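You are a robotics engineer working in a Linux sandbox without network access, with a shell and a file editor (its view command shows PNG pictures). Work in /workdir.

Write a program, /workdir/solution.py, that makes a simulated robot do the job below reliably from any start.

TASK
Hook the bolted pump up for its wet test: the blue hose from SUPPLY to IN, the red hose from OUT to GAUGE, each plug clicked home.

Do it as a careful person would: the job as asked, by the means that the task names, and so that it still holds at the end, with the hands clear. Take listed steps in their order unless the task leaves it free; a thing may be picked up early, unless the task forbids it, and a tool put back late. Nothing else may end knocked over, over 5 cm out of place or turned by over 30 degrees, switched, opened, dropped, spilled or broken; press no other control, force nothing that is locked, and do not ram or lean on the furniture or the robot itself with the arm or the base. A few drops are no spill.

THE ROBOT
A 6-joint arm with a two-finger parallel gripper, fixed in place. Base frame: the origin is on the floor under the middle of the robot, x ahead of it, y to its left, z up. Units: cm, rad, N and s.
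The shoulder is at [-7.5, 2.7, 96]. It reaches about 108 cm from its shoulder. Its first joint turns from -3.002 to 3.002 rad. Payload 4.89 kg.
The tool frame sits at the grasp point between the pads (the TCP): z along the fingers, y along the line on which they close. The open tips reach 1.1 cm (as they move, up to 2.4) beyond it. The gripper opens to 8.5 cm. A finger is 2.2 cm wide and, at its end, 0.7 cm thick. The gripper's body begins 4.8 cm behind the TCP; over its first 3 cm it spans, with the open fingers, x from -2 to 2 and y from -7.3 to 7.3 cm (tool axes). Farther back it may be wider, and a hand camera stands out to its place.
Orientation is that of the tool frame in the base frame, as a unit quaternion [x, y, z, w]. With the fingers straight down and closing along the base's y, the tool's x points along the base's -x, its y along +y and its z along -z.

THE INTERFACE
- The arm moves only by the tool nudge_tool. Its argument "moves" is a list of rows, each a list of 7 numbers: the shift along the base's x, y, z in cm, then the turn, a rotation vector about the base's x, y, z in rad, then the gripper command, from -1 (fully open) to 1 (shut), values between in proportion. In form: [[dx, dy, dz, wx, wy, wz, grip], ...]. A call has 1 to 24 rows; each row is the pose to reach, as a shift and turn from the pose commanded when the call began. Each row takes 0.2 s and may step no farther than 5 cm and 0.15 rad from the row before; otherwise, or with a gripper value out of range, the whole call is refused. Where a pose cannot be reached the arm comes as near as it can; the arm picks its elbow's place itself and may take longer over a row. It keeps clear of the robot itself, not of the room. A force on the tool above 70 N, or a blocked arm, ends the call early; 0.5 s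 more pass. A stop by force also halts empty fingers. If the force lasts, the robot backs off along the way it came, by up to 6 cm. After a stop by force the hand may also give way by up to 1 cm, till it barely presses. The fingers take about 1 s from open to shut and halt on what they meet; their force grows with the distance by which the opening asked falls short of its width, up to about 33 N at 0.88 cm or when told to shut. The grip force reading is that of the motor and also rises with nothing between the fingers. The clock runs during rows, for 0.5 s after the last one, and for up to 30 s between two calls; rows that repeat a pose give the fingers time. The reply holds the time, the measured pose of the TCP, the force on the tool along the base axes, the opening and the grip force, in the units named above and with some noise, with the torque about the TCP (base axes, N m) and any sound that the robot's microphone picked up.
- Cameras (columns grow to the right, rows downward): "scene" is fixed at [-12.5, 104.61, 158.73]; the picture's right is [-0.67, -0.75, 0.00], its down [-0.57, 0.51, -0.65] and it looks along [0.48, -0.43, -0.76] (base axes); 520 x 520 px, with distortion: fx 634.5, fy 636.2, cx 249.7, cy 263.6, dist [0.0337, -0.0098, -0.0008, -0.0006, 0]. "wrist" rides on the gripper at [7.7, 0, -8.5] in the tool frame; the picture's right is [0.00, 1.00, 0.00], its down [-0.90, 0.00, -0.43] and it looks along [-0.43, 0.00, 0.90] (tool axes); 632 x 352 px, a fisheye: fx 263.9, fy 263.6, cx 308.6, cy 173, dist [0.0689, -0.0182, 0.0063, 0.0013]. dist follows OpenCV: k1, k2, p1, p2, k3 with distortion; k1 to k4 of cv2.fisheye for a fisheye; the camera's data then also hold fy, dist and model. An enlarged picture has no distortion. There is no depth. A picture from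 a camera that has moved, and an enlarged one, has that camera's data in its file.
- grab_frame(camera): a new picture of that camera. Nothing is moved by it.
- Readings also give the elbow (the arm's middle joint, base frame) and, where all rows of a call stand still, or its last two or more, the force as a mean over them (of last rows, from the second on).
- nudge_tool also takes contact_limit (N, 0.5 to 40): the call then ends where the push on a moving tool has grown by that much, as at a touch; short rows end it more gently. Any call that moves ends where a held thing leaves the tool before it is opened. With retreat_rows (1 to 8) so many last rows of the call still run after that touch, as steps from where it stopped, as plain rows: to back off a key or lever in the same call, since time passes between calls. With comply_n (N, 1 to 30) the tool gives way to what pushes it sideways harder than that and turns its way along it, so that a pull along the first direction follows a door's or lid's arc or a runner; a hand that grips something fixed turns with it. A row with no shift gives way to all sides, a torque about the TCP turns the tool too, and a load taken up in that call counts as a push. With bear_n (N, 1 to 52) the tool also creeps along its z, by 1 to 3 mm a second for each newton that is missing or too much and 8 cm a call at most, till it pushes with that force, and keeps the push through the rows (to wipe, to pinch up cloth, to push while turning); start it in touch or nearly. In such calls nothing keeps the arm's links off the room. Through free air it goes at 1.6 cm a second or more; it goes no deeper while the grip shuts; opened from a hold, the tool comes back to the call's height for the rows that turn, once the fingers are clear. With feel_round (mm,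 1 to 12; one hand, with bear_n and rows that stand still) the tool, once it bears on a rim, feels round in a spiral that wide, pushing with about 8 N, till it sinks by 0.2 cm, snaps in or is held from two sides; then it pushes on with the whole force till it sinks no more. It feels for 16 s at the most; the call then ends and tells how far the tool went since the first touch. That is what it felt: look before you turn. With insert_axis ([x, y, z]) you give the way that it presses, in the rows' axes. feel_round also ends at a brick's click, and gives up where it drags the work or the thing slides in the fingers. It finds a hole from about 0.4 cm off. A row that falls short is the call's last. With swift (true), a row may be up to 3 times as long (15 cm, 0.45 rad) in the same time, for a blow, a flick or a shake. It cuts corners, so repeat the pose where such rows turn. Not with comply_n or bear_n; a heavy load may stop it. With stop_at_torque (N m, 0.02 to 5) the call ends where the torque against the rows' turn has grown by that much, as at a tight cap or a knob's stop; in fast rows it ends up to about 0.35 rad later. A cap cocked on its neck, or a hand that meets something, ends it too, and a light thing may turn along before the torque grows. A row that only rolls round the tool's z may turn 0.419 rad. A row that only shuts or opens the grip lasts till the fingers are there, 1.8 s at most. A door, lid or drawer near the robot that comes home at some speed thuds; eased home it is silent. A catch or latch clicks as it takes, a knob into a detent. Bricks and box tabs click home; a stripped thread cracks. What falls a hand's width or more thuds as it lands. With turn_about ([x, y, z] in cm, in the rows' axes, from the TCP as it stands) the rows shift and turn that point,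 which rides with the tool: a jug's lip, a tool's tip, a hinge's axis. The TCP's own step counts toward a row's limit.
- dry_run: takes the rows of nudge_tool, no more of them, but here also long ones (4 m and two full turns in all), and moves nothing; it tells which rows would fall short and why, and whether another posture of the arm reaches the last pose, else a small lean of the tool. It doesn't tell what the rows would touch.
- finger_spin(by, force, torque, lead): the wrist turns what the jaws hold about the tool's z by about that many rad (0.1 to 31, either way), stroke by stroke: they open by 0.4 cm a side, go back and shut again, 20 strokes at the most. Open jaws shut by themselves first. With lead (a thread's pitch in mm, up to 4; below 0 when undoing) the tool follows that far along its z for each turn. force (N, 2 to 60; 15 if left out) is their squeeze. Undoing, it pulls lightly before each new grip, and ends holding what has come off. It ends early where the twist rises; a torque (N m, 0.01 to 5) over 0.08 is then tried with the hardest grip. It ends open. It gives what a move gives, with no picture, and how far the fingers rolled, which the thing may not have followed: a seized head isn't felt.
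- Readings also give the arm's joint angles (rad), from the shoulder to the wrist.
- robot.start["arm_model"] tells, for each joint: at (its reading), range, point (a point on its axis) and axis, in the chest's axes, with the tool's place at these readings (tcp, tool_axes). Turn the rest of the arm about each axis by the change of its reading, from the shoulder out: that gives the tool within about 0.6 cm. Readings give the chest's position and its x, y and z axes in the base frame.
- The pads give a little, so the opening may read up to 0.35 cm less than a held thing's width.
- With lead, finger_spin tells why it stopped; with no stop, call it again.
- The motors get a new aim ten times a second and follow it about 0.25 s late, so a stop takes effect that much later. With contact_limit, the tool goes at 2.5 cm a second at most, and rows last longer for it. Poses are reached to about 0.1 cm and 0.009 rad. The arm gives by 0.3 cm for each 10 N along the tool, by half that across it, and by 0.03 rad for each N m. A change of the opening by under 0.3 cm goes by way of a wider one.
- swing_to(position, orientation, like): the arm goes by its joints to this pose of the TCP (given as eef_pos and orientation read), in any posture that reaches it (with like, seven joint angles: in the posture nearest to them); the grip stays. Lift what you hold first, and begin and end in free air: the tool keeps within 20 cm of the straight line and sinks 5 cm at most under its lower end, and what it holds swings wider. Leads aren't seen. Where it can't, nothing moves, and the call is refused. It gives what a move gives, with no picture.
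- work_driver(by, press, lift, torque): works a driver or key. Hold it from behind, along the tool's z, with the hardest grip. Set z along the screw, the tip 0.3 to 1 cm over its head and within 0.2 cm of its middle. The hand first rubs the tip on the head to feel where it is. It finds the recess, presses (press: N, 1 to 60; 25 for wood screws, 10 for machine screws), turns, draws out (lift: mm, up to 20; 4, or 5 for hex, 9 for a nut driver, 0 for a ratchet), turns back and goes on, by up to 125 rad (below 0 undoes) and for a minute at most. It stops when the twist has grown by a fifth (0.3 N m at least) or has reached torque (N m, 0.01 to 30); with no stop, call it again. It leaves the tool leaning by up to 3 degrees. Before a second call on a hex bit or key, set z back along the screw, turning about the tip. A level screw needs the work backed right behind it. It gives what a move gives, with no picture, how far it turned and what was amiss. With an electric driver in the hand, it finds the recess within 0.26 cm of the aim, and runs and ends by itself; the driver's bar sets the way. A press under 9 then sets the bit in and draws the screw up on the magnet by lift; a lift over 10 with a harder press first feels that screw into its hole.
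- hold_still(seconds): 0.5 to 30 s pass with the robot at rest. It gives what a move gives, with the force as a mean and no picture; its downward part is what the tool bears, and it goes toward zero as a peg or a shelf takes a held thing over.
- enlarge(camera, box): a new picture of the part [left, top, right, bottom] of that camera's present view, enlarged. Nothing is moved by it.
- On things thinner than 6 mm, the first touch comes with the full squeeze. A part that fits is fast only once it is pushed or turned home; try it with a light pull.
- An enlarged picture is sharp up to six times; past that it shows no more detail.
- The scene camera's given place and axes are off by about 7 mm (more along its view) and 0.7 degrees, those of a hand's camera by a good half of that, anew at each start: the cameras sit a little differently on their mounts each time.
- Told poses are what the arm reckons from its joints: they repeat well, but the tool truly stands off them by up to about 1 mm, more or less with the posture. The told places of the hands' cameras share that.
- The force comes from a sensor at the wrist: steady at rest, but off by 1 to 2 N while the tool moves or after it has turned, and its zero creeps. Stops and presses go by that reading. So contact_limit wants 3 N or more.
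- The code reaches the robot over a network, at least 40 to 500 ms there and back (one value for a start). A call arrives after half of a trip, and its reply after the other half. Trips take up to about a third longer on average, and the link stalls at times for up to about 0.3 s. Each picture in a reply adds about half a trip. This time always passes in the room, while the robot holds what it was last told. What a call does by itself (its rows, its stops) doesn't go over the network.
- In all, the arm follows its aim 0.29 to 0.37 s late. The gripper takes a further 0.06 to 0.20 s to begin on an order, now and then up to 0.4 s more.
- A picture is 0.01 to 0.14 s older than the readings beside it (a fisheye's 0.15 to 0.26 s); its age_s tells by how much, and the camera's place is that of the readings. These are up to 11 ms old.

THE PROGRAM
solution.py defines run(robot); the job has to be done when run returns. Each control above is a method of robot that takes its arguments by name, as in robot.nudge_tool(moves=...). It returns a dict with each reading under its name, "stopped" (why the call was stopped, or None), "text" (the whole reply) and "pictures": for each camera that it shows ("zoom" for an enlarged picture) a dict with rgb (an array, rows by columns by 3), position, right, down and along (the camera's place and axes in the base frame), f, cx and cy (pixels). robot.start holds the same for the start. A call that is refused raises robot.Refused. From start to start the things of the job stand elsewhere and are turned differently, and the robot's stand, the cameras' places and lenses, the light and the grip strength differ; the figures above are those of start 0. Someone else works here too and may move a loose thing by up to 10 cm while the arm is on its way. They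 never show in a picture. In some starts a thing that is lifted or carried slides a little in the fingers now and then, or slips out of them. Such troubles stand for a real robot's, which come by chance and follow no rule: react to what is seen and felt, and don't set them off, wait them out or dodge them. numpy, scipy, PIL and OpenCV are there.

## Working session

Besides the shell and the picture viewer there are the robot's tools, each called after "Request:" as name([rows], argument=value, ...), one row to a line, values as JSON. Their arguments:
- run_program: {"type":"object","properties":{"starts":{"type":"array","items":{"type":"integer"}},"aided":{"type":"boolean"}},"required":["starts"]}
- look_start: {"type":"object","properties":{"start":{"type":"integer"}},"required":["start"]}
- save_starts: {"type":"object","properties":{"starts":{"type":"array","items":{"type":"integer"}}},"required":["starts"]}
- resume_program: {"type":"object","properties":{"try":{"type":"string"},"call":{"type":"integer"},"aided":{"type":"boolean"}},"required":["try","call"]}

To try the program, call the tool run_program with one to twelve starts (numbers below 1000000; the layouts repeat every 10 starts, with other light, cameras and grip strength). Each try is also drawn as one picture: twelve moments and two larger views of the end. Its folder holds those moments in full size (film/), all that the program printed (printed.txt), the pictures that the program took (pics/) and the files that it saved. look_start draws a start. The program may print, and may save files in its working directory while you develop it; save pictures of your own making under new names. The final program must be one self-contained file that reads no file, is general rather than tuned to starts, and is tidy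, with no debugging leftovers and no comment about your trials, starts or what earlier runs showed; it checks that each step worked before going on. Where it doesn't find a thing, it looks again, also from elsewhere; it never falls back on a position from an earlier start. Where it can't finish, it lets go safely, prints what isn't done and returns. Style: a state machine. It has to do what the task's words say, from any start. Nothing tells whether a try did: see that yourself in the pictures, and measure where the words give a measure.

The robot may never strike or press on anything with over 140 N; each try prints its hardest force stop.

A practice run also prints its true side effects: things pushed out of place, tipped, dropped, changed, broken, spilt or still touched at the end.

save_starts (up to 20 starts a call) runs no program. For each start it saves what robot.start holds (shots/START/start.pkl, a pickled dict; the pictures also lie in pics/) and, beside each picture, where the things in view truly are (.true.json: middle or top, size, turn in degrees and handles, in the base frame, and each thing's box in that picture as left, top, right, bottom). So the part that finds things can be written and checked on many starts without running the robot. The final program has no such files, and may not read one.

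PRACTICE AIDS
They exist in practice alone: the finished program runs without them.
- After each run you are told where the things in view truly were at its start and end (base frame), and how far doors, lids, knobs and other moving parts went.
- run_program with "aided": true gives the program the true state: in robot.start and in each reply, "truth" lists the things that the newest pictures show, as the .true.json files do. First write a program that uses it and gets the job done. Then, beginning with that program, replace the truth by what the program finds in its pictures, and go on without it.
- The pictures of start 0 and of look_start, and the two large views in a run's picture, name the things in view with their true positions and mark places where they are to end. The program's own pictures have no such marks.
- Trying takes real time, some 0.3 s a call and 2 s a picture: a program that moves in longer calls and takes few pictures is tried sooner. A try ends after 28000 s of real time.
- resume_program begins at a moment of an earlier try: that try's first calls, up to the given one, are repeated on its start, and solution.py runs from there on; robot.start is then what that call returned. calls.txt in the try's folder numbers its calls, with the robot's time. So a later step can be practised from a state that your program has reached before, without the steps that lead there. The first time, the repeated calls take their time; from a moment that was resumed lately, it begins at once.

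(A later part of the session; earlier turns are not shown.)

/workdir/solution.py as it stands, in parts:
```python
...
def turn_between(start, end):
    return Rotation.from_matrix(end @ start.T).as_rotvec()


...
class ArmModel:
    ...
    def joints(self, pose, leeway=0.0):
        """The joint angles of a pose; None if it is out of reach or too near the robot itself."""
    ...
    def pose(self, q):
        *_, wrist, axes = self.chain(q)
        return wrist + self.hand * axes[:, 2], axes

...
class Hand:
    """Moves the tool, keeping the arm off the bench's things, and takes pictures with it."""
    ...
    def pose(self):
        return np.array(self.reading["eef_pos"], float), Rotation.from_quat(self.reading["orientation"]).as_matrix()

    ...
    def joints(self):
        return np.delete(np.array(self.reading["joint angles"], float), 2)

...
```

Request:
run_program(starts=[20,21,22,23,24,25,26,27,28,29], aided=true)

```text
start 20: the program ran to its end; ended at 749 s after 337 calls; force stops 0; side effects: none; picture: runs/047_start20/film.png
truly, at the start (base frame, cm): blue test hose middle [26.5, 46.8, 74.5]; blue hose plug middle [23.0, 57.8, 74.8], turned 7.0 degrees; blue hose plug middle [31.0, 57.5, 74.8], turned 8.0 degrees; red test hose middle [25.3, 88.4, 74.5]; red hose plug middle [23.4, 77.0, 74.8], turned 21.0 degrees; red hose plug middle [31.3, 78.5, 74.8], turned 21.0 degrees
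truly, at the end (base frame, cm): blue test hose middle [41.1, 56.4, 96.2]; blue hose plug middle [41.0, 64.1, 85.9], turned 162.0 degrees; blue hose plug middle [41.0, 47.3, 86.0], turned -121.0 degrees; red test hose middle [40.9, 86.4, 96.3]; red hose plug middle [41.0, 77.9, 85.9], turned 63.0 degrees; red hose plug middle [41.0, 94.7, 85.9], turned 19.0 degrees
DROP SUPPLY carry [-13.   2.   7.] -0.9
    follow None thud F [-6.24  1.36  4.88] w 2.57 h 5.49
CARRY: a move was stopped: injected drop
[152.9] relay ('blue', 'SUPPLY')
CARRY: the fingers hold no plug: they are 0.73 cm apart
RECOVER: a move was stopped: stopped in row 1: the held thing left the tool; the commanded pose
DROP IN align [ 0. -0.  4.] -1.0
ALIGN: a move was stopped: injected drop
CARRY: the fingers hold no plug: they are 0.63 cm apart
[467.7] relay ('red', 'OUT')
DROP OUT carry [-12.   0.   7.] -1.0
    follow None thud F [ 1.7   2.79 -3.87] w 0.0 h 5.96
CARRY: a move was stopped: injected drop
DROP GAUGE carry [-0. -0.  4.] -1.0
CARRY: a move was stopped: injected drop

start 21: the program ran to its end; ended at 749 s after 273 calls; force stops 0; side effects: none; picture: runs/047_start21/film.png
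truly, at the start (base frame, cm): blue test hose middle [34.0, 33.1, 74.5]; blue hose plug middle [27.3, 40.8, 74.8], turned 48.0 degrees; blue hose plug middle [33.8, 45.5, 74.8], turned 50.0 degrees; red test hose middle [22.1, 74.0, 74.5]; red hose plug middle [22.8, 62.5, 74.8], turned 34.0 degrees; red hose plug middle [30.1, 65.7, 74.8], turned 34.0 degrees; piston middle [37.0, 2.4, 74.8], turned -90.0 degrees
truly, at the end (base frame, cm): blue test hose middle [35.3, 40.7, 90.5]; blue hose plug middle [41.0, 37.3, 85.9], turned 154.0 degrees; blue hose plug middle [35.2, 39.1, 76.4], turned 112.0 degrees; red test hose middle [22.1, 74.0, 74.5]; red hose plug middle [22.8, 62.5, 74.8], turned 34.0 degrees; red hose plug middle [30.1, 65.7, 74.8], turned 34.0 degrees
DROP SUPPLY carry [-14.   3.   3.] 0.0
    follow None thud F [ 0.31  0.07 -0.46] w 2.56 h 1.22
CARRY: a move was stopped: injected drop
[213.1] swivel ('blue', 'IN')
[266.1] swivel ('blue', 'IN')
[266.1] fetch ('blue', 'IN')
[382.0] swivel ('blue', 'IN')
[382.0] fetch ('blue', 'IN')
[457.9] swivel ('blue', 'IN')
[457.9] fetch ('blue', 'IN')
[534.2] swivel ('blue', 'IN')
[534.2] fetch ('blue', 'IN')
DROP IN carry [-4. -8.  5.] -1.0
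CARRY: a move was stopped: injected drop
FIND: a move was stopped: the arm fell short
RECOVER: a move was stopped: the arm fell short
RECOVER: a move was stopped: the arm fell short
RECOVER: a move was stopped: the arm fell short
RECOVER: a move was stopped: the arm fell short
RECOVER: a move was stopped: the arm fell short
RECOVER: a move was stopped: the arm fell short
RECOVER: a move was stopped: the arm fell short
RECOVER: a move was stopped: the arm fell short
RECOVER: a move was stopped: the arm fell short
RECOVER: a move was stopped: the arm fell short
RECOVER: a move was stopped: the arm fell short
RECOVER: a move was stopped: the arm fell short
RECOVER: a move was stopped: the arm fell short
RECOVER: a move was stopped: the arm fell short
RECOVER: a move was stopped: the arm fell short
RECOVER: a move was stopped: the arm fell short
blue plug in IN: NOT DONE
red plug in OUT: NOT DONE
red plug in GAUGE: NOT DONE

start 22: the program ran to its end; ended at 596 s after 284 calls; force stops 0; side effects: none; picture: runs/047_start22/film.png
truly, at the start (base frame, cm): blue test hose middle [37.9, 38.7, 74.5]; blue hose plug middle [30.7, 47.5, 74.8], turned 37.0 degrees; blue hose plug middle [38.1, 50.4, 74.8], turned 38.0 degrees; red test hose middle [36.7, 89.4, 74.5]; red hose plug middle [28.9, 80.8, 74.8], turned -12.0 degrees; red hose plug middle [36.3, 77.8, 74.8], turned -12.0 degrees
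truly, at the end (base frame, cm): blue test hose middle [46.0, 50.8, 96.4]; blue hose plug middle [46.0, 42.3, 85.9], turned 58.0 degrees; blue hose plug middle [46.0, 59.1, 86.0], turned 0.0 degrees; red test hose middle [46.1, 82.0, 96.3]; red hose plug middle [45.9, 89.7, 85.9], turned -173.0 degrees; red hose plug middle [46.0, 72.9, 85.9], turned -113.0 degrees
DROP SUPPLY carry [-14.   3.   6.] -0.3
    follow None thud F [-0.85 -2.89  0.8 ] w 2.64 h 4.25
CARRY: a move was stopped: injected drop
DROP IN carry [-3. -6.  5.] -1.0
CARRY: a move was stopped: injected drop
[305.0] relay ('red', 'OUT')
DROP OUT carry [-12.  -1.   5.] -0.3
    follow None thud F [ 0.42 -1.68 -0.82] w 2.64 h 4.09
CARRY: a move was stopped: injected drop
the nose did not enter the bore; trying again
DROP GAUGE carry [-4. -9. 10.] -1.0
CARRY: a move was stopped: injected drop

start 23: the program ran to its end; ended at 650 s after 303 calls; force stops 0; side effects: none; picture: runs/047_start23/film.png
truly, at the start (base frame, cm): blue test hose middle [31.6, 48.8, 74.5]; blue hose plug middle [23.0, 56.7, 74.8], turned 37.0 degrees; blue hose plug middle [30.1, 60.3, 74.8], turned 38.0 degrees; red test hose middle [29.5, 80.7, 74.5]; red hose plug middle [22.3, 71.6, 74.8], turned -8.0 degrees; red hose plug middle [29.9, 69.1, 74.8], turned -8.0 degrees
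truly, at the end (base frame, cm): blue test hose middle [41.5, 50.9, 96.3]; blue hose plug middle [41.0, 42.3, 85.9], turned 60.0 degrees; blue hose plug middle [41.0, 59.1, 86.0], turned 5.0 degrees; red test hose middle [42.2, 81.7, 96.2]; red hose plug middle [41.0, 89.7, 85.9], turned -177.0 degrees; red hose plug middle [41.0, 72.9, 85.9], turned -134.0 degrees; piston middle [37.0, 7.4, 74.8], turned -90.0 degrees; wobble plate middle [28.0, 1.0, 74.6], turned -90.0 degrees
DROP SUPPLY carry [-12.   1.   7.] -1.0
    follow None thud F [ 3.86  0.25 -1.97] w 2.57 h 5.72
CARRY: a move was stopped: injected drop
[136.1] relay ('blue', 'SUPPLY')
DROP IN carry [ -8. -11.   3.] -1.0
CARRY: a move was stopped: injected drop
DROP OUT carry [-12.  -1.   6.] -0.8
    follow None thud F [ 0.9  -0.36 -1.06] w 2.6 h 4.57
CARRY: a move was stopped: injected drop
[368.3] fetch ('red', 'OUT')
[431.1] relay ('red', 'OUT')
DROP GAUGE carry [-3. -9.  5.] -1.0
CARRY: a move was stopped: injected drop

start 24: the program ran to its end; ended at 923 s after 395 calls; force stops 0; side effects: none; picture: runs/047_start24/film.png
truly, at the start (base frame, cm): blue test hose middle [31.1, 32.8, 74.5]; blue hose plug middle [26.9, 43.6, 74.8], turned 11.0 degrees; blue hose plug middle [34.9, 43.8, 74.8], turned 12.0 degrees; red test hose middle [28.7, 77.5, 74.5]; red hose plug middle [23.6, 67.1, 74.8], turned 4.0 degrees; red hose plug middle [31.5, 66.2, 74.8], turned 4.0 degrees
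truly, at the end (base frame, cm): blue test hose middle [41.7, 45.9, 96.3]; blue hose plug middle [41.0, 37.3, 85.9], turned 68.0 degrees; blue hose plug middle [41.0, 54.1, 86.0], turned -26.0 degrees; red test hose middle [38.4, 76.8, 95.2]; red hose plug middle [41.0, 84.7, 85.9], turned -45.0 degrees; red hose plug middle [41.0, 67.9, 86.1], turned -63.0 degrees
DROP SUPPLY carry [-12.   6.   7.] -1.0
    follow None thud F [8.1  0.89 3.37] w 2.55 h 5.94
CARRY: a move was stopped: injected drop
DROP IN align [-0.  0.  4.] -1.0
ALIGN: a move was stopped: injected drop
DROP OUT carry [-12.  -0.   6.] -0.7
    follow None thud F [ 0.27 -0.6   0.28] w 2.55 h 4.45
CARRY: a move was stopped: injected drop
[372.4] relay ('red', 'OUT')
the plug gave way to a light pull; trying again
CARRY: the fingers hold no plug: they are 0.65 cm apart
DROP GAUGE carry [-3. -8.  5.] -1.0
CARRY: a move was stopped: injected drop
[636.8] swivel ('red', 'GAUGE')
[711.1] swivel ('red', 'GAUGE')
[789.4] fetch ('red', 'GAUGE')

start 25: the program ran to its end; ended at 1075 s after 418 calls; force stops 0; side effects: none; picture: runs/047_start25/film.png
truly, at the start (base frame, cm): blue test hose middle [27.0, 49.2, 74.5]; blue hose plug middle [28.6, 60.6, 74.8], turned -20.0 degrees; blue hose plug middle [35.6, 56.9, 74.8], turned -17.0 degrees; red test hose middle [29.2, 88.7, 74.5]; red hose plug middle [26.3, 77.5, 74.8], turned 16.0 degrees; red hose plug middle [34.2, 78.3, 74.8], turned 16.0 degrees; piston middle [42.0, 12.4, 74.8], turned -90.0 degrees; piston middle [42.0, 7.7, 74.8], turned -90.0 degrees; wobble plate middle [33.0, 6.0, 74.6], turned -90.0 degrees; valve plate middle [53.7, 5.0, 74.7], turned -90.0 degrees
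truly, at the end (base frame, cm): blue test hose middle [46.5, 56.2, 96.2]; blue hose plug middle [46.0, 47.3, 85.9], turned 111.0 degrees; blue hose plug middle [46.0, 64.1, 85.9], turned -2.0 degrees; red test hose middle [46.3, 86.3, 96.3]; red hose plug middle [45.9, 94.6, 85.9], turned 179.0 degrees; red hose plug middle [46.0, 77.9, 85.9], turned -143.0 degrees; piston middle [42.0, 12.4, 74.8], turned -90.0 degrees; piston middle [42.0, 7.7, 74.8], turned -90.0 degrees; wobble plate middle [33.0, 6.0, 74.6], turned -90.0 degrees
DROP SUPPLY carry [-17.  12.   5.] -0.1
    follow None thud F [ 0.05  0.47 -0.05] w 2.65 h 4.04
CARRY: a move was stopped: injected drop
CARRY: a move was stopped: stopped in row 8: the held thing left the tool; the commanded pose i
DROP IN carry [ -5. -10.   5.] -1.0
CARRY: a move was stopped: injected drop
[346.4] swivel ('blue', 'IN')
[383.5] swivel ('blue', 'IN')
[383.5] fetch ('blue', 'IN')
FETCH: the fingers hold no hose: they are 1.60 cm apart
[568.8] relay ('red', 'OUT')
DROP OUT carry [-12.  -0.   7.] -1.0
    follow None thud F [-0.68 -3.88  2.01] w 2.65 h 5.43
CARRY: a move was stopped: injected drop
[685.8] relay ('red', 'OUT')
CARRY: a move was stopped: stopped in row 8: the held thing left the tool; the commanded pose i
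[772.1] fetch ('red', 'OUT')
DROP GAUGE align [0. 0. 3.] -1.0
ALIGN: a move was stopped: injected drop

start 26: the program ran to its end; ended at 650 s after 282 calls; force stops 0; side effects: none; picture: runs/047_start26/film.png
truly, at the start (base frame, cm): blue test hose middle [37.1, 47.8, 74.5]; blue hose plug middle [31.5, 57.9, 74.8], turned 19.0 degrees; blue hose plug middle [39.4, 59.2, 74.8], turned 20.0 degrees; red test hose middle [36.2, 90.7, 74.5]; red hose plug middle [36.6, 79.1, 74.8], turned 32.0 degrees; red hose plug middle [44.0, 82.1, 74.8], turned 32.0 degrees
truly, at the end (base frame, cm): blue test hose middle [51.4, 46.2, 96.3]; blue hose plug middle [51.0, 37.3, 85.9], turned 60.0 degrees; blue hose plug middle [51.0, 54.1, 86.0], turned 10.0 degrees; red test hose middle [50.8, 76.7, 96.3]; red hose plug middle [51.0, 84.7, 85.9], turned 146.0 degrees; red hose plug middle [51.0, 67.9, 86.0], turned -106.0 degrees
DROP SUPPLY carry [-12.  -0.   7.] -1.0
    follow None thud F [-5.3   5.95 -0.77] w 2.56 h 6.00
CARRY: a move was stopped: injected drop
DROP IN carry [ -6. -11.   2.] -1.0
CARRY: a move was stopped: injected drop
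[329.1] relay ('red', 'OUT')
DROP OUT carry [-12.   4.   6.] -0.8
    follow None thud F [ 0.07 -1.37 -2.01] w 2.56 h 5.07
CARRY: a move was stopped: injected drop
[416.6] relay ('red', 'OUT')
DROP GAUGE carry [ -7. -12.  11.] -1.0
CARRY: a move was stopped: injected drop

start 27: the program ran to its end; ended at 741 s after 342 calls; force stops 0; side effects: none; picture: runs/047_start27/film.png
truly, at the start (base frame, cm): blue test hose middle [42.1, 27.8, 74.5]; blue hose plug middle [36.3, 37.4, 74.8], turned 11.0 degrees; blue hose plug middle [44.0, 39.6, 74.8], turned 26.0 degrees; red test hose middle [33.6, 90.3, 74.5]; red hose plug middle [34.2, 78.7, 74.8], turned 33.0 degrees; red hose plug middle [41.6, 81.9, 74.8], turned 34.0 degrees
truly, at the end (base frame, cm): blue test hose middle [51.6, 46.0, 96.3]; blue hose plug middle [51.0, 37.4, 85.9], turned 54.0 degrees; blue hose plug middle [51.0, 54.1, 86.0], turned -1.0 degrees; red test hose middle [51.4, 76.6, 96.3]; red hose plug middle [51.0, 84.7, 85.9], turned -176.0 degrees; red hose plug middle [51.0, 67.9, 86.0], turned -107.0 degrees
DROP SUPPLY carry [-14.  -0.   5.] -0.2
    follow None thud F [ 0.31 -0.26 -0.02] w 2.56 h 4.17
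CARRY: a move was stopped: injected drop
DROP IN align [ 0. -0.  3.] -1.0
ALIGN: a move was stopped: injected drop
[323.4] relay ('red', 'OUT')
DROP OUT carry [-12.   2.   7.] -1.0
    follow None thud F [ 1.    0.51 -1.79] w 2.56 h 5.69
CARRY: a move was stopped: injected drop
[384.3] fetch ('red', 'OUT')
[449.2] relay ('red', 'OUT')
[464.7] fetch ('red', 'OUT')
the nose did not enter the bore; trying again
DROP GAUGE carry [-3. -5.  4.] -1.0
CARRY: a move was stopped: injected drop

start 28: the program ran to its end; ended at 675 s after 284 calls; force stops 0; side effects: none; picture: runs/047_start28/film.png
truly, at the start (base frame, cm): blue test hose middle [46.6, 28.4, 74.5]; blue hose plug middle [41.4, 38.8, 74.8], turned 16.0 degrees; blue hose plug middle [49.4, 39.7, 74.8], turned 17.0 degrees; red test hose middle [39.2, 82.9, 74.5]; red hose plug middle [41.1, 71.4, 74.8], turned 40.0 degrees; red hose plug middle [48.1, 75.4, 74.8], turned 40.0 degrees
truly, at the end (base frame, cm): blue test hose middle [56.5, 45.9, 96.3]; blue hose plug middle [56.0, 37.3, 85.9], turned 59.0 degrees; blue hose plug middle [55.9, 54.1, 86.0], turned -6.0 degrees; red test hose middle [56.5, 76.5, 96.3]; red hose plug middle [56.0, 84.7, 85.9], turned -176.0 degrees; red hose plug middle [56.0, 67.9, 85.9], turned -127.0 degrees; piston middle [52.0, 2.4, 74.8], turned -90.0 degrees; wobble plate middle [43.0, -4.0, 74.6], turned -90.0 degrees
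CARRY: a move was stopped: stopped in row 2: the held thing left the tool; the commanded pose i
DROP SUPPLY carry [-15.   2.   0.] 0.0
CARRY: a move was stopped: injected drop
DROP IN carry [-1. -1.  4.] -1.0
CARRY: a move was stopped: injected drop
[376.9] relay ('red', 'OUT')
DROP OUT carry [-10.   7.   1.] 0.0
    follow None thud F [ 0.32 -0.52  0.18] w 2.64 h -0.21
CARRY: a move was stopped: injected drop
DROP GAUGE align [-0.  0.  4.] -1.0
ALIGN: a move was stopped: injected drop

start 29: the program ran to its end; ended at 640 s after 268 calls; force stops 0; side effects: none; picture: runs/047_start29/film.png
truly, at the start (base frame, cm): blue test hose middle [31.0, 35.6, 74.5]; blue hose plug middle [26.9, 46.4, 74.8], turned 10.0 degrees; blue hose plug middle [34.9, 46.5, 74.8], turned 11.0 degrees; red test hose middle [30.6, 84.0, 74.5]; red hose plug middle [27.6, 72.8, 74.8], turned 15.0 degrees; red hose plug middle [35.5, 73.5, 74.8], turned 16.0 degrees
truly, at the end (base frame, cm): blue test hose middle [46.5, 45.9, 96.3]; blue hose plug middle [46.0, 37.3, 85.9], turned 54.0 degrees; blue hose plug middle [46.0, 54.1, 86.0], turned 6.0 degrees; red test hose middle [46.6, 76.4, 96.3]; red hose plug middle [46.0, 84.7, 85.9], turned 168.0 degrees; red hose plug middle [46.0, 67.9, 85.9], turned -108.0 degrees
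DROP SUPPLY carry [-15.   4.   6.] -0.6
    follow None thud F [-2.96 -4.02 -1.5 ] w 2.55 h 4.78
CARRY: a move was stopped: injected drop
[286.5] relay ('red', 'OUT')
CARRY: the fingers hold no plug: they are 0.99 cm apart
RECOVER: a move was stopped: stopped in row 1: the held thing left the tool; the commanded pose
DROP OUT carry [-10.   3.  -3.] 0.0
CARRY: a move was stopped: injected drop
the plug gave way to a light pull; trying again
DROP GAUGE carry [0. 0. 4.] -1.0
CARRY: a move was stopped: injected drop
```

```bash
cd /workdir; awk '/release/,0' runs/047_start21/dev.txt | cut -c1-520 | head -120
```

```text
[195.1] release ('blue', 'SUPPLY')
[199.9] find ('blue', 'IN')
    find#8 2 [41.15 37.31 86.04][-0.04 -0.   -1.  ]
    find#9 3 [41.12 37.3  86.01][-0.02 -0.01 -1.  ] [45.08 42.56 77.13][ 0.07 -0.44 -0.9 ]
[213.1] inspect ('blue', 'IN')
[213.1] swivel ('blue', 'IN')
    follow None None F [-7.91 -0.43  1.18] w 4.24 
    follow None None F [-0.6  0.2  0.5] w 4.24 
    follow None None F [-2.03 -1.54  1.21] w 1.68 
    follow None None F [ 4.6  0.2 -1.9] w 1.6 h 0.10
    follow None None F [ 7.91  0.12 -2.03] w 4.16 
    follow None None F [ 9.   0.1 -2.1] w 4.16 
[239.1] find ('blue', 'IN')
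    find#10 2 [41.09 37.28 86.05][-0.03 -0.04 -1.  ]
    find#11 3 [41.12 37.28 86.04][-0.01 -0.02 -1.  ]
    find#12 4 [41.09 37.29 86.01][-0.04 -0.03 -1.  ] [37.42 41.04 77.  ][ 0.52  0.06 -0.85]
[266.1] inspect ('blue', 'IN')
[266.1] swivel ('blue', 'IN')
[266.1] fetch ('blue', 'IN')
    hose#13 5 341
    ends None
    fetch plan (array([33.42, 40.62, 81.81]), array([ 0.87,  0.1 , -0.48])) [[33.0, 41.0, 92.0], [33.0, 39.0, 92.0], [33.0, 39.0, 83.0], [33.0, 39.0, 81.0]] cpu 0.4
    follow row 8: the force on the tool changed by as None F [-1.8 -0.1  3.1] w 0.64 
[328.0] find ('blue', 'IN')
    find#14 2 [41.12 37.31 86.07][-0.01 -0.03 -1.  ]
    find#15 3 [41.08 37.3  86.04][-0.03 -0.03 -1.  ]
    find#16 4 [41.07 37.31 86.04][-0.03 -0.03 -1.  ] [36.04 39.75 76.56][ 0.46 -0.01 -0.89]
[356.4] inspect ('blue', 'IN')
    fit#17 [36.04 39.83 76.47] [ 0.47  0.03 -0.88] d [ 0.    0.08 -0.08] shares [0.86 0.89]
    plan cost 3.08 lean 50 tool [ 0.1  -0.76 -0.64] az -40 1.0 None cpu 10.5
[382.0] swivel ('blue', 'IN')
[382.0] fetch ('blue', 'IN')
    hose#18 5 364
    ends None
    fetch plan (array([33.63, 38.61, 83.48]), array([ 0.07,  0.82, -0.57])) [[34.0, 39.0, 94.0], [35.0, 38.0, 94.0], [35.0, 38.0, 85.0], [35.0, 38.0, 83.0]] cpu 0.3
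[439.3] find ('blue', 'IN')
    find#19 2
    find#20 3 [41.14 37.32 86.  ][-0.02 -0.04 -1.  ] [37.18 40.11 77.08][ 0.49  0.05 -0.87]
[457.9] inspect ('blue', 'IN')
[457.9] swivel ('blue', 'IN')
[457.9] fetch ('blue', 'IN')
    hose#21 5 366
    ends None
    fetch plan (array([34.13, 42.34, 85.19]), array([ 0.11, -0.95, -0.28])) [[34.0, 42.0, 96.0], [35.0, 41.0, 96.0], [35.0, 41.0, 87.0], [35.0, 41.0, 85.0]] cpu 0.5
[517.0] find ('blue', 'IN')
    find#22 2 [41.06 37.29 86.08][-0.04 -0.04 -1.  ]
    find#23 3 [41.1  37.28 86.04][-0.03 -0.04 -1.  ] [36.15 41.15 76.54][ 0.46  0.07 -0.88]
[534.2] swivel ('blue', 'IN')
[534.2] fetch ('blue', 'IN')
    hose#24 5 315
    ends None
    fetch plan (array([33.35, 43.15, 86.05]), array([ 0.16, -0.95, -0.28])) [[33.0, 43.0, 97.0], [35.0, 41.0, 97.0], [35.0, 41.0, 88.0], [35.0, 41.0, 86.0]] cpu 0.5
[593.9] find ('blue', 'IN')
    find#25 2
    find#26 3 [40.97 37.26 86.08][-0.03 -0.03 -1.  ]
    find#27 4 [41.01 37.24 86.06][-0.02 -0.03 -1.  ] [36.04 41.01 76.57][ 0.45  0.07 -0.89]
[622.5] inspect ('blue', 'IN')
    fit#28 [36.06 41.06 76.42] [ 0.44  0.13 -0.89] d [ 0.02  0.05 -0.14] shares [0.83 0.91]
    plan cost 2.72 lean 50 tool [ 0.02 -0.66 -0.75] az -40 1.0 None cpu 11.5
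[652.7] grip ('blue', 'IN')
    fit#29 [36.02 41.14 76.4 ] [ 0.45  0.1  -0.89] d [-0.05  0.08 -0.02] shares [0.85 0.89 0.88]
    held [ 0.24 -0.    2.17] [ 0.77 -0.01  0.64] w 1.64
[678.1] carry ('blue', 'IN')
DROP IN carry [-4. -8.  5.] -1.0
CARRY: a move was stopped: injected drop
[689.2] recover ('blue', 'IN')
[693.9] find ('blue', 'IN')
    follow the arm fell short None F [ 8.6  1.3 -2.2] w 4.24 
    TEXT time_s: 698.0 | eef_pos: [2.35, 37.27, 96.51] | orientation: [-0.127, 0.936, 0.044, 0.326] | force: [8.6, 1.3, -2.2] | ft_torque: [-0.12, 0.85, 0.1] | gripper_width: 4.24 | gripper_force: 0.1 | joint angles: [1.709, -0.134, 0.0, 2.354, 2.321, 2.234, 1.405] | elbow: [6.11, -5.79, 138.12] | out of reach, approached as far as the arm can: row 13 (row 13: the arm would meet the robot's body; short by 0.7 cm and 0.035 r 
    goal [21.97 36.71 96.46] [ 1.09 -0.18  2.52  2.85  2.03  0.67] now [ 1.71 -0.13  2.35  2.32  2.23  1.41] rows 19
FIND: a move was stopped: the arm fell short
[698.0] recover ('blue', 'IN')
    follow the arm fell short None F [ 8.6  0.9 -2.1] w 4.24 
    TEXT time_s: 701.2 | eef_pos: [2.36, 37.29, 96.5] | orientation: [-0.125, 0.936, 0.043, 0.325] | force: [8.6, 0.9, -2.1] | ft_torque: [-0.09, 0.86, 0.12] | gripper_width: 4.24 | gripper_force: 0.0 | joint angles: [1.707, -0.134, 0.0, 2.353, 2.32, 2.234, 1.407] | elbow: [6.11, -5.7, 138.1] | out of reach, approached as far as the arm can: row 1 (row 1: the arm would meet the robot's body; short by 1.0 cm and 0.0 rad) | joi 
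    goal [ -0.64  36.44 100.43] [ 1.79 -0.19  2.26  2.1   2.24  1.51] now [ 1.71 -0.13  2.35  2.32  2.23  1.41] rows 5
RECOVER: a move was stopped: the arm fell short
[701.2] recover ('blue', 'IN')
    follow the arm fell short None F [ 8.4  1.  -1.8] w 4.24 
    TEXT time_s: 704.3 | eef_pos: [2.36, 37.29, 96.51] | orientation: [-0.125, 0.936, 0.043, 0.325] | force: [8.4, 1.0, -1.8] | ft_torque: [-0.12, 0.87, 0.11] | gripper_width: 4.24 | gripper_force: 0.0 | joint angles: [1.707, -0.134, 0.0, 2.353, 2.32, 2.234, 1.407] | elbow: [6.11, -5.7, 138.1] | out of reach, approached as far as the arm can: row 1 (row 1: the arm would meet the robot's body; short by 1.0 cm and 0.0 rad) | jo 
    goal [ -0.63  36.48 100.42] [ 1.79 -0.19  2.26  2.1   2.24  1.52] now [ 1.71 -0.13  2.35  2.32  2.23  1.41] rows 5
RECOVER: a move was stopped: the arm fell short
[704.3] recover ('blue', 'IN')
    follow the arm fell short None F [ 8.6  1.3 -1.6] w 4.24 
    TEXT time_s: 707.5 | eef_pos: [2.36, 37.29, 96.5] | orientation: [-0.125, 0.936, 0.043, 0.325] | force: [8.6, 1.3, -1.6] | ft_torque: [-0.17, 0.91, 0.08] | gripper_width: 4.24 | gripper_force: 0.1 | joint angles: [1.707, -0.134, 0.0, 2.353, 2.32, 2.234, 1.407] | elbow: [6.11, -5.7, 138.1] | out of reach, approached as far as the arm can: row 1 (row 1: the arm would meet the robot's body; short by 1.0 cm and 0.0 rad) | joi 
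    goal [ -0.63  36.48 100.43] [ 1.79 -0.19  2.26  2.1   2.24  1.52] now [ 1.71 -0.13  2.35  2.32  2.23  1.41] rows 5
RECOVER: a move was stopped: the arm fell short
[707.5] recover ('blue', 'IN')
    follow the arm fell short None F [ 8.4  1.1 -1.7] w 4.24 
    TEXT time_s: 710.7 | eef_pos: [2.36, 37.29, 96.5] | orientation: [-0.125, 0.936, 0.043, 0.325] | force: [8.4, 1.1, -1.7] | ft_torque: [-0.14, 0.87, 0.1] | gripper_width: 4.24 | gripper_force: 0.0 | joint angles: [1.707, -0.134, 0.0, 2.353, 2.32, 2.234, 1.407] | elbow: [6.11, -5.7, 138.1] | out of reach, approached as far as the arm can: row 1 (row 1: the arm would meet the robot's body; short by 1.0 cm and 0.0 rad) | join 
    goal [ -0.63  36.48 100.42] [ 1.79 -0.19  2.26  2.1   2.24  1.52] now [ 1.71 -0.13  2.35  2.32  2.23  1.41] rows 5
RECOVER: a move was stopped: the arm fell short
[710.7] recover ('blue', 'IN')
    follow the arm fell short None F [ 8.5  1.1 -2. ] w 4.24 
    TEXT time_s: 713.9 | eef_pos: [2.36, 37.29, 96.5] | orientation: [-0.125, 0.936, 0.043, 0.325] | force: [8.5, 1.1, -2.0] | ft_torque: [-0.12, 0.84, 0.1] | gripper_width: 4.24 | gripper_force: 0.2 | joint angles: [1.707, -0.134, 0.0, 2.353, 2.32, 2.234, 1.407] | elbow: [6.11, -5.7, 138.1] | out of reach, approached as far as the arm can: row 1 (row 1: the arm would meet the robot's body; short by 1.0 cm and 0.0 rad) | join 
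    goal [ -0.63  36.48 100.42] [ 1.79 -0.19  2.26  2.1   2.24  1.52] now [ 1.71 -0.13  2.35  2.32  2.23  1.41] rows 5
RECOVER: a move was stopped: the arm fell short
[713.9] recover ('blue', 'IN')
    follow the arm fell short None F [ 8.6  1.3 -1.7] w 4.24 
    TEXT time_s: 716.9 | eef_pos: [2.36, 37.29, 96.5] | orientation: [-0.125, 0.936, 0.043, 0.325] | force: [8.6, 1.3, -1.7] | ft_torque: [-0.17, 0.88, 0.09] | gripper_width: 4.24 | gripper_force: 0.1 | joint angles: [1.707, -0.134, 0.0, 2.353, 2.32, 2.234, 1.407] | elbow: [6.11, -5.7, 138.1] | out of reach, approached as far as the arm can: row 1 (row 1: the arm would meet the robot's body; short by 1.0 cm and 0.0 rad) | joi 
    goal [ -0.63  36.48 100.42] [ 1.79 -0.19  2.26  2.1   2.24  1.52] now [ 1.71 -0.13  2.35  2.32  2.23  1.41] rows 5
RECOVER: a move was stopped: the arm fell short
[716.9] recover ('blue', 'IN')
    follow the arm fell short None F [ 8.7  1.2 -1.8] w 4.24 
    TEXT time_s: 720.1 | eef_pos: [2.36, 37.29, 96.5] | orientation: [-0.125, 0.936, 0.043, 0.325] | force: [8.7, 1.2, -1.8] | ft_torque: [-0.16, 0.89, 0.09] | gripper_width: 4.24 | gripper_force: 0.0 | joint angles: [1.707, -0.134, 0.0, 2.353, 2.32, 2.234, 1.407] | elbow: [6.11, -5.7, 138.1] | out of reach, approached as far as the arm can: row 1 (row 1: the arm would meet the robot's body; short by 1.0 cm and 0.0 rad) | joi 
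    goal [ -0.63  36.48 100.42] [ 1.79 -0.19  2.26  2.1   2.24  1.52] now [ 1.71 -0.13  2.35  2.32  2.23  1.41] rows 5
RECOVER: a move was stopped: the arm fell short
[720.1] recover ('blue', 'IN')
    follow the arm fell short None F [ 8.6  1.  -1.9] w 4.24 
    TEXT time_s: 723.2 | eef_pos: [2.36, 37.29, 96.51] | orientation: [-0.125, 0.936, 0.043, 0.325] | force: [8.6, 1.0, -1.9] | ft_torque: [-0.16, 0.88, 0.1] | gripper_width: 4.24 | gripper_force: 0.0 | joint angles: [1.707, -0.134, 0.0, 2.353, 2.32, 2.234, 1.407] | elbow: [6.11, -5.7, 138.1] | out of reach, approached as far as the arm can: row 1 (row 1: the arm would meet the robot's body; short by 1.0 cm and 0.0 rad) | joi 
    goal [ -0.63  36.48 100.42] [ 1.79 -0.19  2.26  2.1   2.24  1.52] now [ 1.71 -0.13  2.35  2.32  2.23  1.41] rows 5
RECOVER: a move was stopped: the arm fell short
[723.2] recover ('blue', 'IN')
    follow the arm fell short None F [ 8.6  1.1 -2. ] w 4.24 
    TEXT time_s: 726.3 | eef_pos: [2.36, 37.29, 96.5] | orientation: [-0.125, 0.936, 0.043, 0.325] | force: [8.6, 1.1, -2.0] | ft_torque: [-0.13, 0.86, 0.1] | gripper_width: 4.24 | gripper_force: 0.0 | joint angles: [1.707, -0.134, 0.0, 2.353, 2.32, 2.234, 1.407] | elbow: [6.11, -5.7, 138.1] | out of reach, approached as far as the arm can: row 1 (row 1: the arm would meet the robot's body; short by 1.0 cm and 0.0 rad) | join 
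    goal [ -0.63  36.48 100.43] [ 1.79 -0.19  2.26  2.1   2.24  1.52] now [ 1.71 -0.13  2.35  2.32  2.23  1.41] rows 5
RECOVER: a move was stopped: the arm fell short
[726.3] recover ('blue', 'IN')
    follow the arm fell short None F [ 8.9  0.9 -2. ] w 4.24 
    TEXT time_s: 729.5 | eef_pos: [2.36, 37.29, 96.5] | orientation: [-0.125, 0.936, 0.043, 0.325] | force: [8.9, 0.9, -2.0] | ft_torque: [-0.12, 0.91, 0.13] | gripper_width: 4.24 | gripper_force: 0.0 | joint angles: [1.707, -0.134, 0.0, 2.353, 2.32, 2.234, 1.407] | elbow: [6.11, -5.7, 138.1] | out of reach, approached as far as the arm can: row 1 (row 1: the arm would meet the robot's body; short by 1.0 cm and 0.0 rad) | joi 
    goal [ -0.63  36.48 100.42] [ 1.79 -0.19  2.26  2.1   2.24  1.52] now [ 1.71 -0.13  2.35  2.32  2.23  1.41] rows 5
```

```bash
cd /workdir && awk '/DROP GAUGE/,0' runs/047_start24/dev.txt | cut -c1-200
```

```text
DROP GAUGE carry [-3. -8.  5.] -1.0
CARRY: a move was stopped: injected drop
[579.4] recover ('red', 'GAUGE')
[589.9] find ('red', 'GAUGE')
    find#37 2 [40.93 67.91 86.18][-0.05 -0.05 -1.  ]
    find#38 3 [40.96 67.92 86.2 ][-0.06 -0.04 -1.  ]
    find#39 4 [40.95 67.93 86.19][-0.04 -0.05 -1.  ]
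    find#40 5 [40.94 67.93 86.18][-0.04 -0.04 -1.  ]
    find#41 6 [40.95 67.94 86.19][-0.04 -0.04 -1.  ]
    hose#41 6 434
    find#42 2
    find#43 3
    hose#43 3 547
[636.8] swivel ('red', 'GAUGE')
    follow None None F [ 2.55  0.24 -0.27] w 4.25 
    follow None None F [0.  0.5 0.6] w 4.25 
    follow None None F [0.3  1.03 0.79] w 1.63 
    follow None None F [ 3.   1.3 -0.8] w 1.6 h -0.00
    follow None None F [ 0.76  0.21 -0.27] w 4.15 
    follow None None F [ 0.2 -0.4 -0.3] w 4.15 
[657.3] find ('red', 'GAUGE')
    find#44 2 [40.91 67.9  86.27][-0.01 -0.03 -1.  ]
    find#45 3 [40.87 67.87 86.33][ 0.02 -0.01 -1.  ]
    find#46 4 [40.85 67.88 86.3 ][ 0.01 -0.   -1.  ]
    find#47 5 [40.86 67.89 86.29][ 0.01 -0.   -1.  ]
    find#48 6 [40.88 67.91 86.29][ 0.01 -0.   -1.  ]
    hose#48 6 403
    find#49 2
    find#50 3
    hose#50 3 539
[711.1] swivel ('red', 'GAUGE')
    follow None None F [ 0.03 -0.68  0.39] w 4.15 
    follow None None F [-0.2  0.  -0.4] w 4.15 
    follow None None F [-0.15  0.55  0.4 ] w 1.8 
    follow None None F [ 0.1  1.6 -0.9] w 1.8 h 0.01
    follow None None F [ 0.04 -0.44 -0.84] w 4.15 
    follow None None F [-0.1 -0.6 -0.1] w 4.15 
[730.5] find ('red', 'GAUGE')
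    find#51 2 [40.84 67.87 86.29][-0.05  0.02 -1.  ]
    find#52 3 [40.88 67.9  86.3 ][-0.05  0.04 -1.  ]
    find#53 4 [40.87 67.89 86.31][ 0.    0.02 -1.  ]
    find#54 5 [40.87 67.87 86.29][-0.01  0.01 -1.  ]
    find#55 6 [40.88 67.88 86.33][ 0.01  0.01 -1.  ]
    hose#55 6 430
    find#56 2
    find#57 3 [40.87 67.88 86.35][ 0.02  0.01 -1.  ]
    hose#57 3 498
[789.4] fetch ('red', 'GAUGE')
    hose#58 5 350
    ends None
    fetch plan (array([35.88, 67.55, 79.67]), array([ 0.52,  0.51, -0.69])) [[36.0, 68.0, 90.0], [34.0, 69.0, 90.0], [34.0, 69.0, 81.0], [34.0, 69.0, 79.0]] cpu 0.6
[830.5] find ('red', 'GAUGE')
    find#59 2 [30.77 66.61 76.52][-0.28  0.39 -0.88] [40.86 67.9  86.28][-0.02  0.02 -1.  ]
[839.6] inspect ('red', 'GAUGE')
    fit#60 [30.93 66.6  76.34] [-0.3   0.42 -0.86] d [ 0.16 -0.01 -0.17] shares [1.   0.68]
    plan cost 0.90 lean 60 tool [ 0.67  0.23 -0.71] az 5 1.0 None cpu 2.9
[851.7] grip ('red', 'GAUGE')
    fit#61 [30.95 66.59 76.43] [-0.33  0.4  -0.85] d [ 0.03 -0.01  0.09] shares [0.98 0.72 1.  ]
    held [0.23 0.   1.88] [0.87 0.01 0.5 ] w 1.77
[867.0] carry ('red', 'GAUGE')
[874.3] align ('red', 'GAUGE')
    held#62 [ 0.23 -0.    1.84] lean 59.9 share 0.88 w 1.77
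    held#63 [ 0.25 -0.01  1.82] lean 60.1 share 0.92 w 1.77
    OFFSET GAUGE (0.1, -0.65)
[883.7] enter ('red', 'GAUGE')
    follow row 14: the force on the tool changed by a None F [0.5 0.8 2. ] w 1.77 h 1.30
    follow row 2: it sank and bears again, or is held None F [-0.16 -0.11  7.65] w 1.77 h 0.38
    follow None None F [0.6 1.  0.4] w 1.77 h 0.39
[899.0] push ('red', 'GAUGE')
    follow None None F [ 0.66  0.15 15.53] w 1.77 h 0.25
    follow None snap F [ 1.62  0.   13.84] w 1.77 h -0.11
[903.2] tug ('red', 'GAUGE')
    follow None None F [0.95 0.4  1.76] w 1.77 h -0.11
    follow None None F [-0.4  -0.15 -7.4 ] w 1.77 h -0.08
    follow None None F [-1.4 -1.  -3.6] w 1.77 h -0.08
[907.8] release ('red', 'GAUGE')
[911.5] verify None
    fit#64 [40.99 84.75 86.12] [-0.04  0.   -1.  ] d [ 0.12  0.11 -0.07] shares [0.91]
    fit#65 [40.96 67.96 86.22] [-0.   -0.01 -1.  ] d [0.08 0.11 0.07] shares [0.97]
    fit#66 [40.96 54.2  86.16] [-0. -0. -1.] d [ 0.1   0.12 -0.05] shares [1.]
    fit#67 [40.99 37.43 86.1 ] [-0.03 -0.03 -1.  ] d [ 0.15  0.14 -0.11] shares [1.]
blue plug in SUPPLY: clicked home
blue plug in IN: clicked home
red plug in OUT: clicked home
red plug in GAUGE: clicked home
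```

```bash
cd /workdir && cat > probe.py <<'E'
import re
def run(robot):
    h=Hand(robot);print(h.model.base,h.joints.round(2))
    for elbow in (2.35,1.6):
      out=[]
      for pan in np.arange(0.2,2.3,0.2):
        lifts=np.linspace(0.2,-0.7,19)
        P=[h.model.pose(np.array([pan,l,elbow,l+elbow,1.57,pan])) for l in lifts]
        rows=[np.concatenate([p-h.aim[0],turn_between(h.aim[1],a),[-1]]).tolist() for p,a in P]
        r=robot.dry_run(moves=rows);m=re.search(r'row (\d+): ([^;]*)',r['text'])
        if pan==0.2 and elbow>2: print(list(r),r['text'][:500])
        out.append('%.1f:%s'%(pan,m and '%.2f %s'%(lifts[int(m[1])-1],m[2][-6:])))
      print(elbow,*out,sep=' | ')
E
cat src/*.py probe.py > solution.py
```

```text
(no output)
```

Request:
run_program(starts=[21,10,13,18], aided=true)

```text
start 21: the program ran to its end; ended at 12 s after 22 calls; force stops 0; side effects: none; picture: runs/048_start21/film.png
truly, at the start (base frame, cm): blue test hose middle [34.0, 33.1, 74.5]; blue hose plug middle [27.3, 40.8, 74.8], turned 48.0 degrees; blue hose plug middle [33.8, 45.5, 74.8], turned 50.0 degrees; red test hose middle [22.1, 74.0, 74.5]; red hose plug middle [22.8, 62.5, 74.8], turned 34.0 degrees; red hose plug middle [30.1, 65.7, 74.8], turned 34.0 degrees; piston middle [37.0, 2.4, 74.8], turned -90.0 degrees
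truly, at the end (base frame, cm): blue test hose middle [34.0, 33.1, 74.5]; blue hose plug middle [27.3, 40.8, 74.8], turned 48.0 degrees; blue hose plug middle [33.8, 45.5, 74.8], turned 50.0 degrees; red test hose middle [22.1, 74.0, 74.5]; red hose plug middle [22.8, 62.5, 74.8], turned 34.0 degrees; red hose plug middle [30.1, 65.7, 74.8], turned 34.0 degrees; piston middle [37.0, 2.4, 74.8], turned -90.0 degrees
[5.990e+00 2.000e-02 9.601e+01] [ 0.6  -0.18  1.94  1.76  1.57  0.6 ]
['stopped', 'text', 'every row is in reach', 'truth', 'pictures'] every row is in reach
2.35 | 0.2:None | 0.4:None | 0.6:-0.40 s body | 0.8:-0.35 s body | 1.0:-0.30 s body | 1.2:-0.35 s body | 1.4:-0.25 s body | 1.6:-0.20 s body | 1.8:0.20 s body | 2.0:0.20 s body | 2.2:0.20 s body
1.6 | 0.2:None | 0.4:None | 0.6:-0.40 s body | 0.8:-0.35 s body | 1.0:-0.30 s body | 1.2:-0.30 s body | 1.4:-0.25 s body | 1.6:-0.20 s body | 1.8:-0.15 s body | 2.0:0.20 s body | 2.2:0.20 s body

start 10: the program ran to its end; ended at 4 s after 22 calls; force stops 0; side effects: none; picture: runs/048_start10/film.png
truly, at the start (base frame, cm): blue test hose middle [26.5, 46.8, 74.5]; blue hose plug middle [23.0, 57.8, 74.8], turned 7.0 degrees; blue hose plug middle [31.0, 57.5, 74.8], turned 8.0 degrees; red test hose middle [25.3, 88.4, 74.5]; red hose plug middle [23.4, 77.0, 74.8], turned 21.0 degrees; red hose plug middle [31.3, 78.5, 74.8], turned 21.0 degrees; piston middle [37.0, 12.4, 74.8], turned -90.0 degrees; piston middle [37.0, 7.7, 74.8], turned -90.0 degrees; valve plate middle [48.7, 5.0, 74.7], turned -90.0 degrees; wobble plate middle [28.0, 6.0, 74.6], turned -90.0 degrees; drive housing middle [38.7, -7.0, 75.2], turned -90.0 degrees; diaphragm middle [49.7, -7.0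, 74.5], turned -90.0 degrees
truly, at the end (base frame, cm): blue test hose middle [26.5, 46.8, 74.5]; blue hose plug middle [23.0, 57.8, 74.8], turned 7.0 degrees; blue hose plug middle [31.0, 57.5, 74.8], turned 8.0 degrees; red test hose middle [25.3, 88.4, 74.5]; red hose plug middle [23.4, 77.0, 74.8], turned 21.0 degrees; red hose plug middle [31.3, 78.5, 74.8], turned 21.0 degrees; piston middle [37.0, 12.4, 74.8], turned -90.0 degrees; piston middle [37.0, 7.7, 74.8], turned -90.0 degrees; valve plate middle [48.7, 5.0, 74.7], turned -90.0 degrees; wobble plate middle [28.0, 6.0, 74.6], turned -90.0 degrees; drive housing middle [38.7, -7.0, 75.2], turned -90.0 degrees; diaphragm middle [49.7, -7.0, 74.5], turned -90.0 degrees
[ 5.98e+00 -1.00e-02  9.60e+01] [ 0.12 -0.19  1.91  1.72  1.57  0.12]
['stopped', 'text', 'every row is in reach', 'truth', 'pictures'] every row is in reach
2.35 | 0.2:None | 0.4:None | 0.6:-0.40 s body | 0.8:-0.35 s body | 1.0:-0.30 s body | 1.2:-0.35 s body | 1.4:-0.25 s body | 1.6:0.20 s body | 1.8:0.20 s body | 2.0:0.20 s body | 2.2:0.20 s body
1.6 | 0.2:None | 0.4:None | 0.6:-0.40 s body | 0.8:-0.35 s body | 1.0:-0.30 s body | 1.2:-0.30 s body | 1.4:-0.25 s body | 1.6:0.20 s body | 1.8:0.20 s body | 2.0:0.20 s body | 2.2:0.20 s body

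start 13: the program ran to its end; ended at 10 s after 22 calls; force stops 0; side effects: none; picture: runs/048_start13/film.png
truly, at the start (base frame, cm): blue test hose middle [31.6, 48.9, 74.5]; blue hose plug middle [23.0, 56.7, 74.8], turned 37.0 degrees; blue hose plug middle [30.1, 60.4, 74.8], turned 38.0 degrees; red test hose middle [29.5, 80.7, 74.5]; red hose plug middle [22.3, 71.6, 74.8], turned -8.0 degrees; red hose plug middle [29.9, 69.1, 74.8], turned -8.0 degrees
truly, at the end (base frame, cm): blue test hose middle [31.6, 48.9, 74.5]; blue hose plug middle [23.0, 56.7, 74.8], turned 37.0 degrees; blue hose plug middle [30.1, 60.4, 74.8], turned 38.0 degrees; red test hose middle [29.5, 80.7, 74.5]; red hose plug middle [22.3, 71.6, 74.8], turned -8.0 degrees; red hose plug middle [29.9, 69.1, 74.8], turned -8.0 degrees
[5.99e+00 2.00e-02 9.60e+01] [1.25 0.27 1.49 1.76 1.57 1.25]
['stopped', 'text', 'every row is in reach', 'truth', 'pictures'] every row is in reach
2.35 | 0.2:None | 0.4:None | 0.6:-0.40 s body | 0.8:-0.35 s body | 1.0:-0.30 s body | 1.2:-0.35 s body | 1.4:-0.25 s body | 1.6:-0.20 s body | 1.8:-0.15 s body | 2.0:-0.05 s body | 2.2:0.00 s body
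1.6 | 0.2:None | 0.4:None | 0.6:-0.40 s body | 0.8:-0.35 s body | 1.0:-0.30 s body | 1.2:-0.30 s body | 1.4:-0.25 s body | 1.6:-0.20 s body | 1.8:-0.15 s body | 2.0:-0.05 s body | 2.2:0.05 s body

start 18: the program ran to its end; ended at 3 s after 22 calls; force stops 0; side effects: none; picture: runs/048_start18/film.png
truly, at the start (base frame, cm): blue test hose middle [46.6, 28.4, 74.5]; blue hose plug middle [41.4, 38.8, 74.8], turned 16.0 degrees; blue hose plug middle [49.4, 39.7, 74.8], turned 17.0 degrees; red test hose middle [39.2, 82.9, 74.5]; red hose plug middle [41.1, 71.4, 74.8], turned 40.0 degrees; red hose plug middle [48.1, 75.4, 74.8], turned 40.0 degrees
truly, at the end (base frame, cm): blue test hose middle [46.6, 28.4, 74.5]; blue hose plug middle [41.4, 38.8, 74.8], turned 16.0 degrees; blue hose plug middle [49.4, 39.7, 74.8], turned 17.0 degrees; red test hose middle [39.2, 82.9, 74.5]; red hose plug middle [41.1, 71.4, 74.8], turned 40.0 degrees; red hose plug middle [48.1, 75.4, 74.8], turned 40.0 degrees
[ 6.01  0.   96.  ] [ 0.98 -0.04  1.9   1.85  1.57  0.98]
['stopped', 'text', 'every row is in reach', 'truth', 'pictures'] every row is in reach
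2.35 | 0.2:None | 0.4:None | 0.6:-0.40 s body | 0.8:-0.35 s body | 1.0:-0.30 s body | 1.2:-0.35 s body | 1.4:-0.25 s body | 1.6:-0.20 s body | 1.8:-0.15 s body | 2.0:-0.05 s body | 2.2:0.20 s body
1.6 | 0.2:None | 0.4:None | 0.6:-0.40 s body | 0.8:-0.35 s body | 1.0:-0.30 s body | 1.2:-0.30 s body | 1.4:-0.25 s body | 1.6:-0.20 s body | 1.8:-0.15 s body | 2.0:-0.05 s body | 2.2:0.05 s body
```

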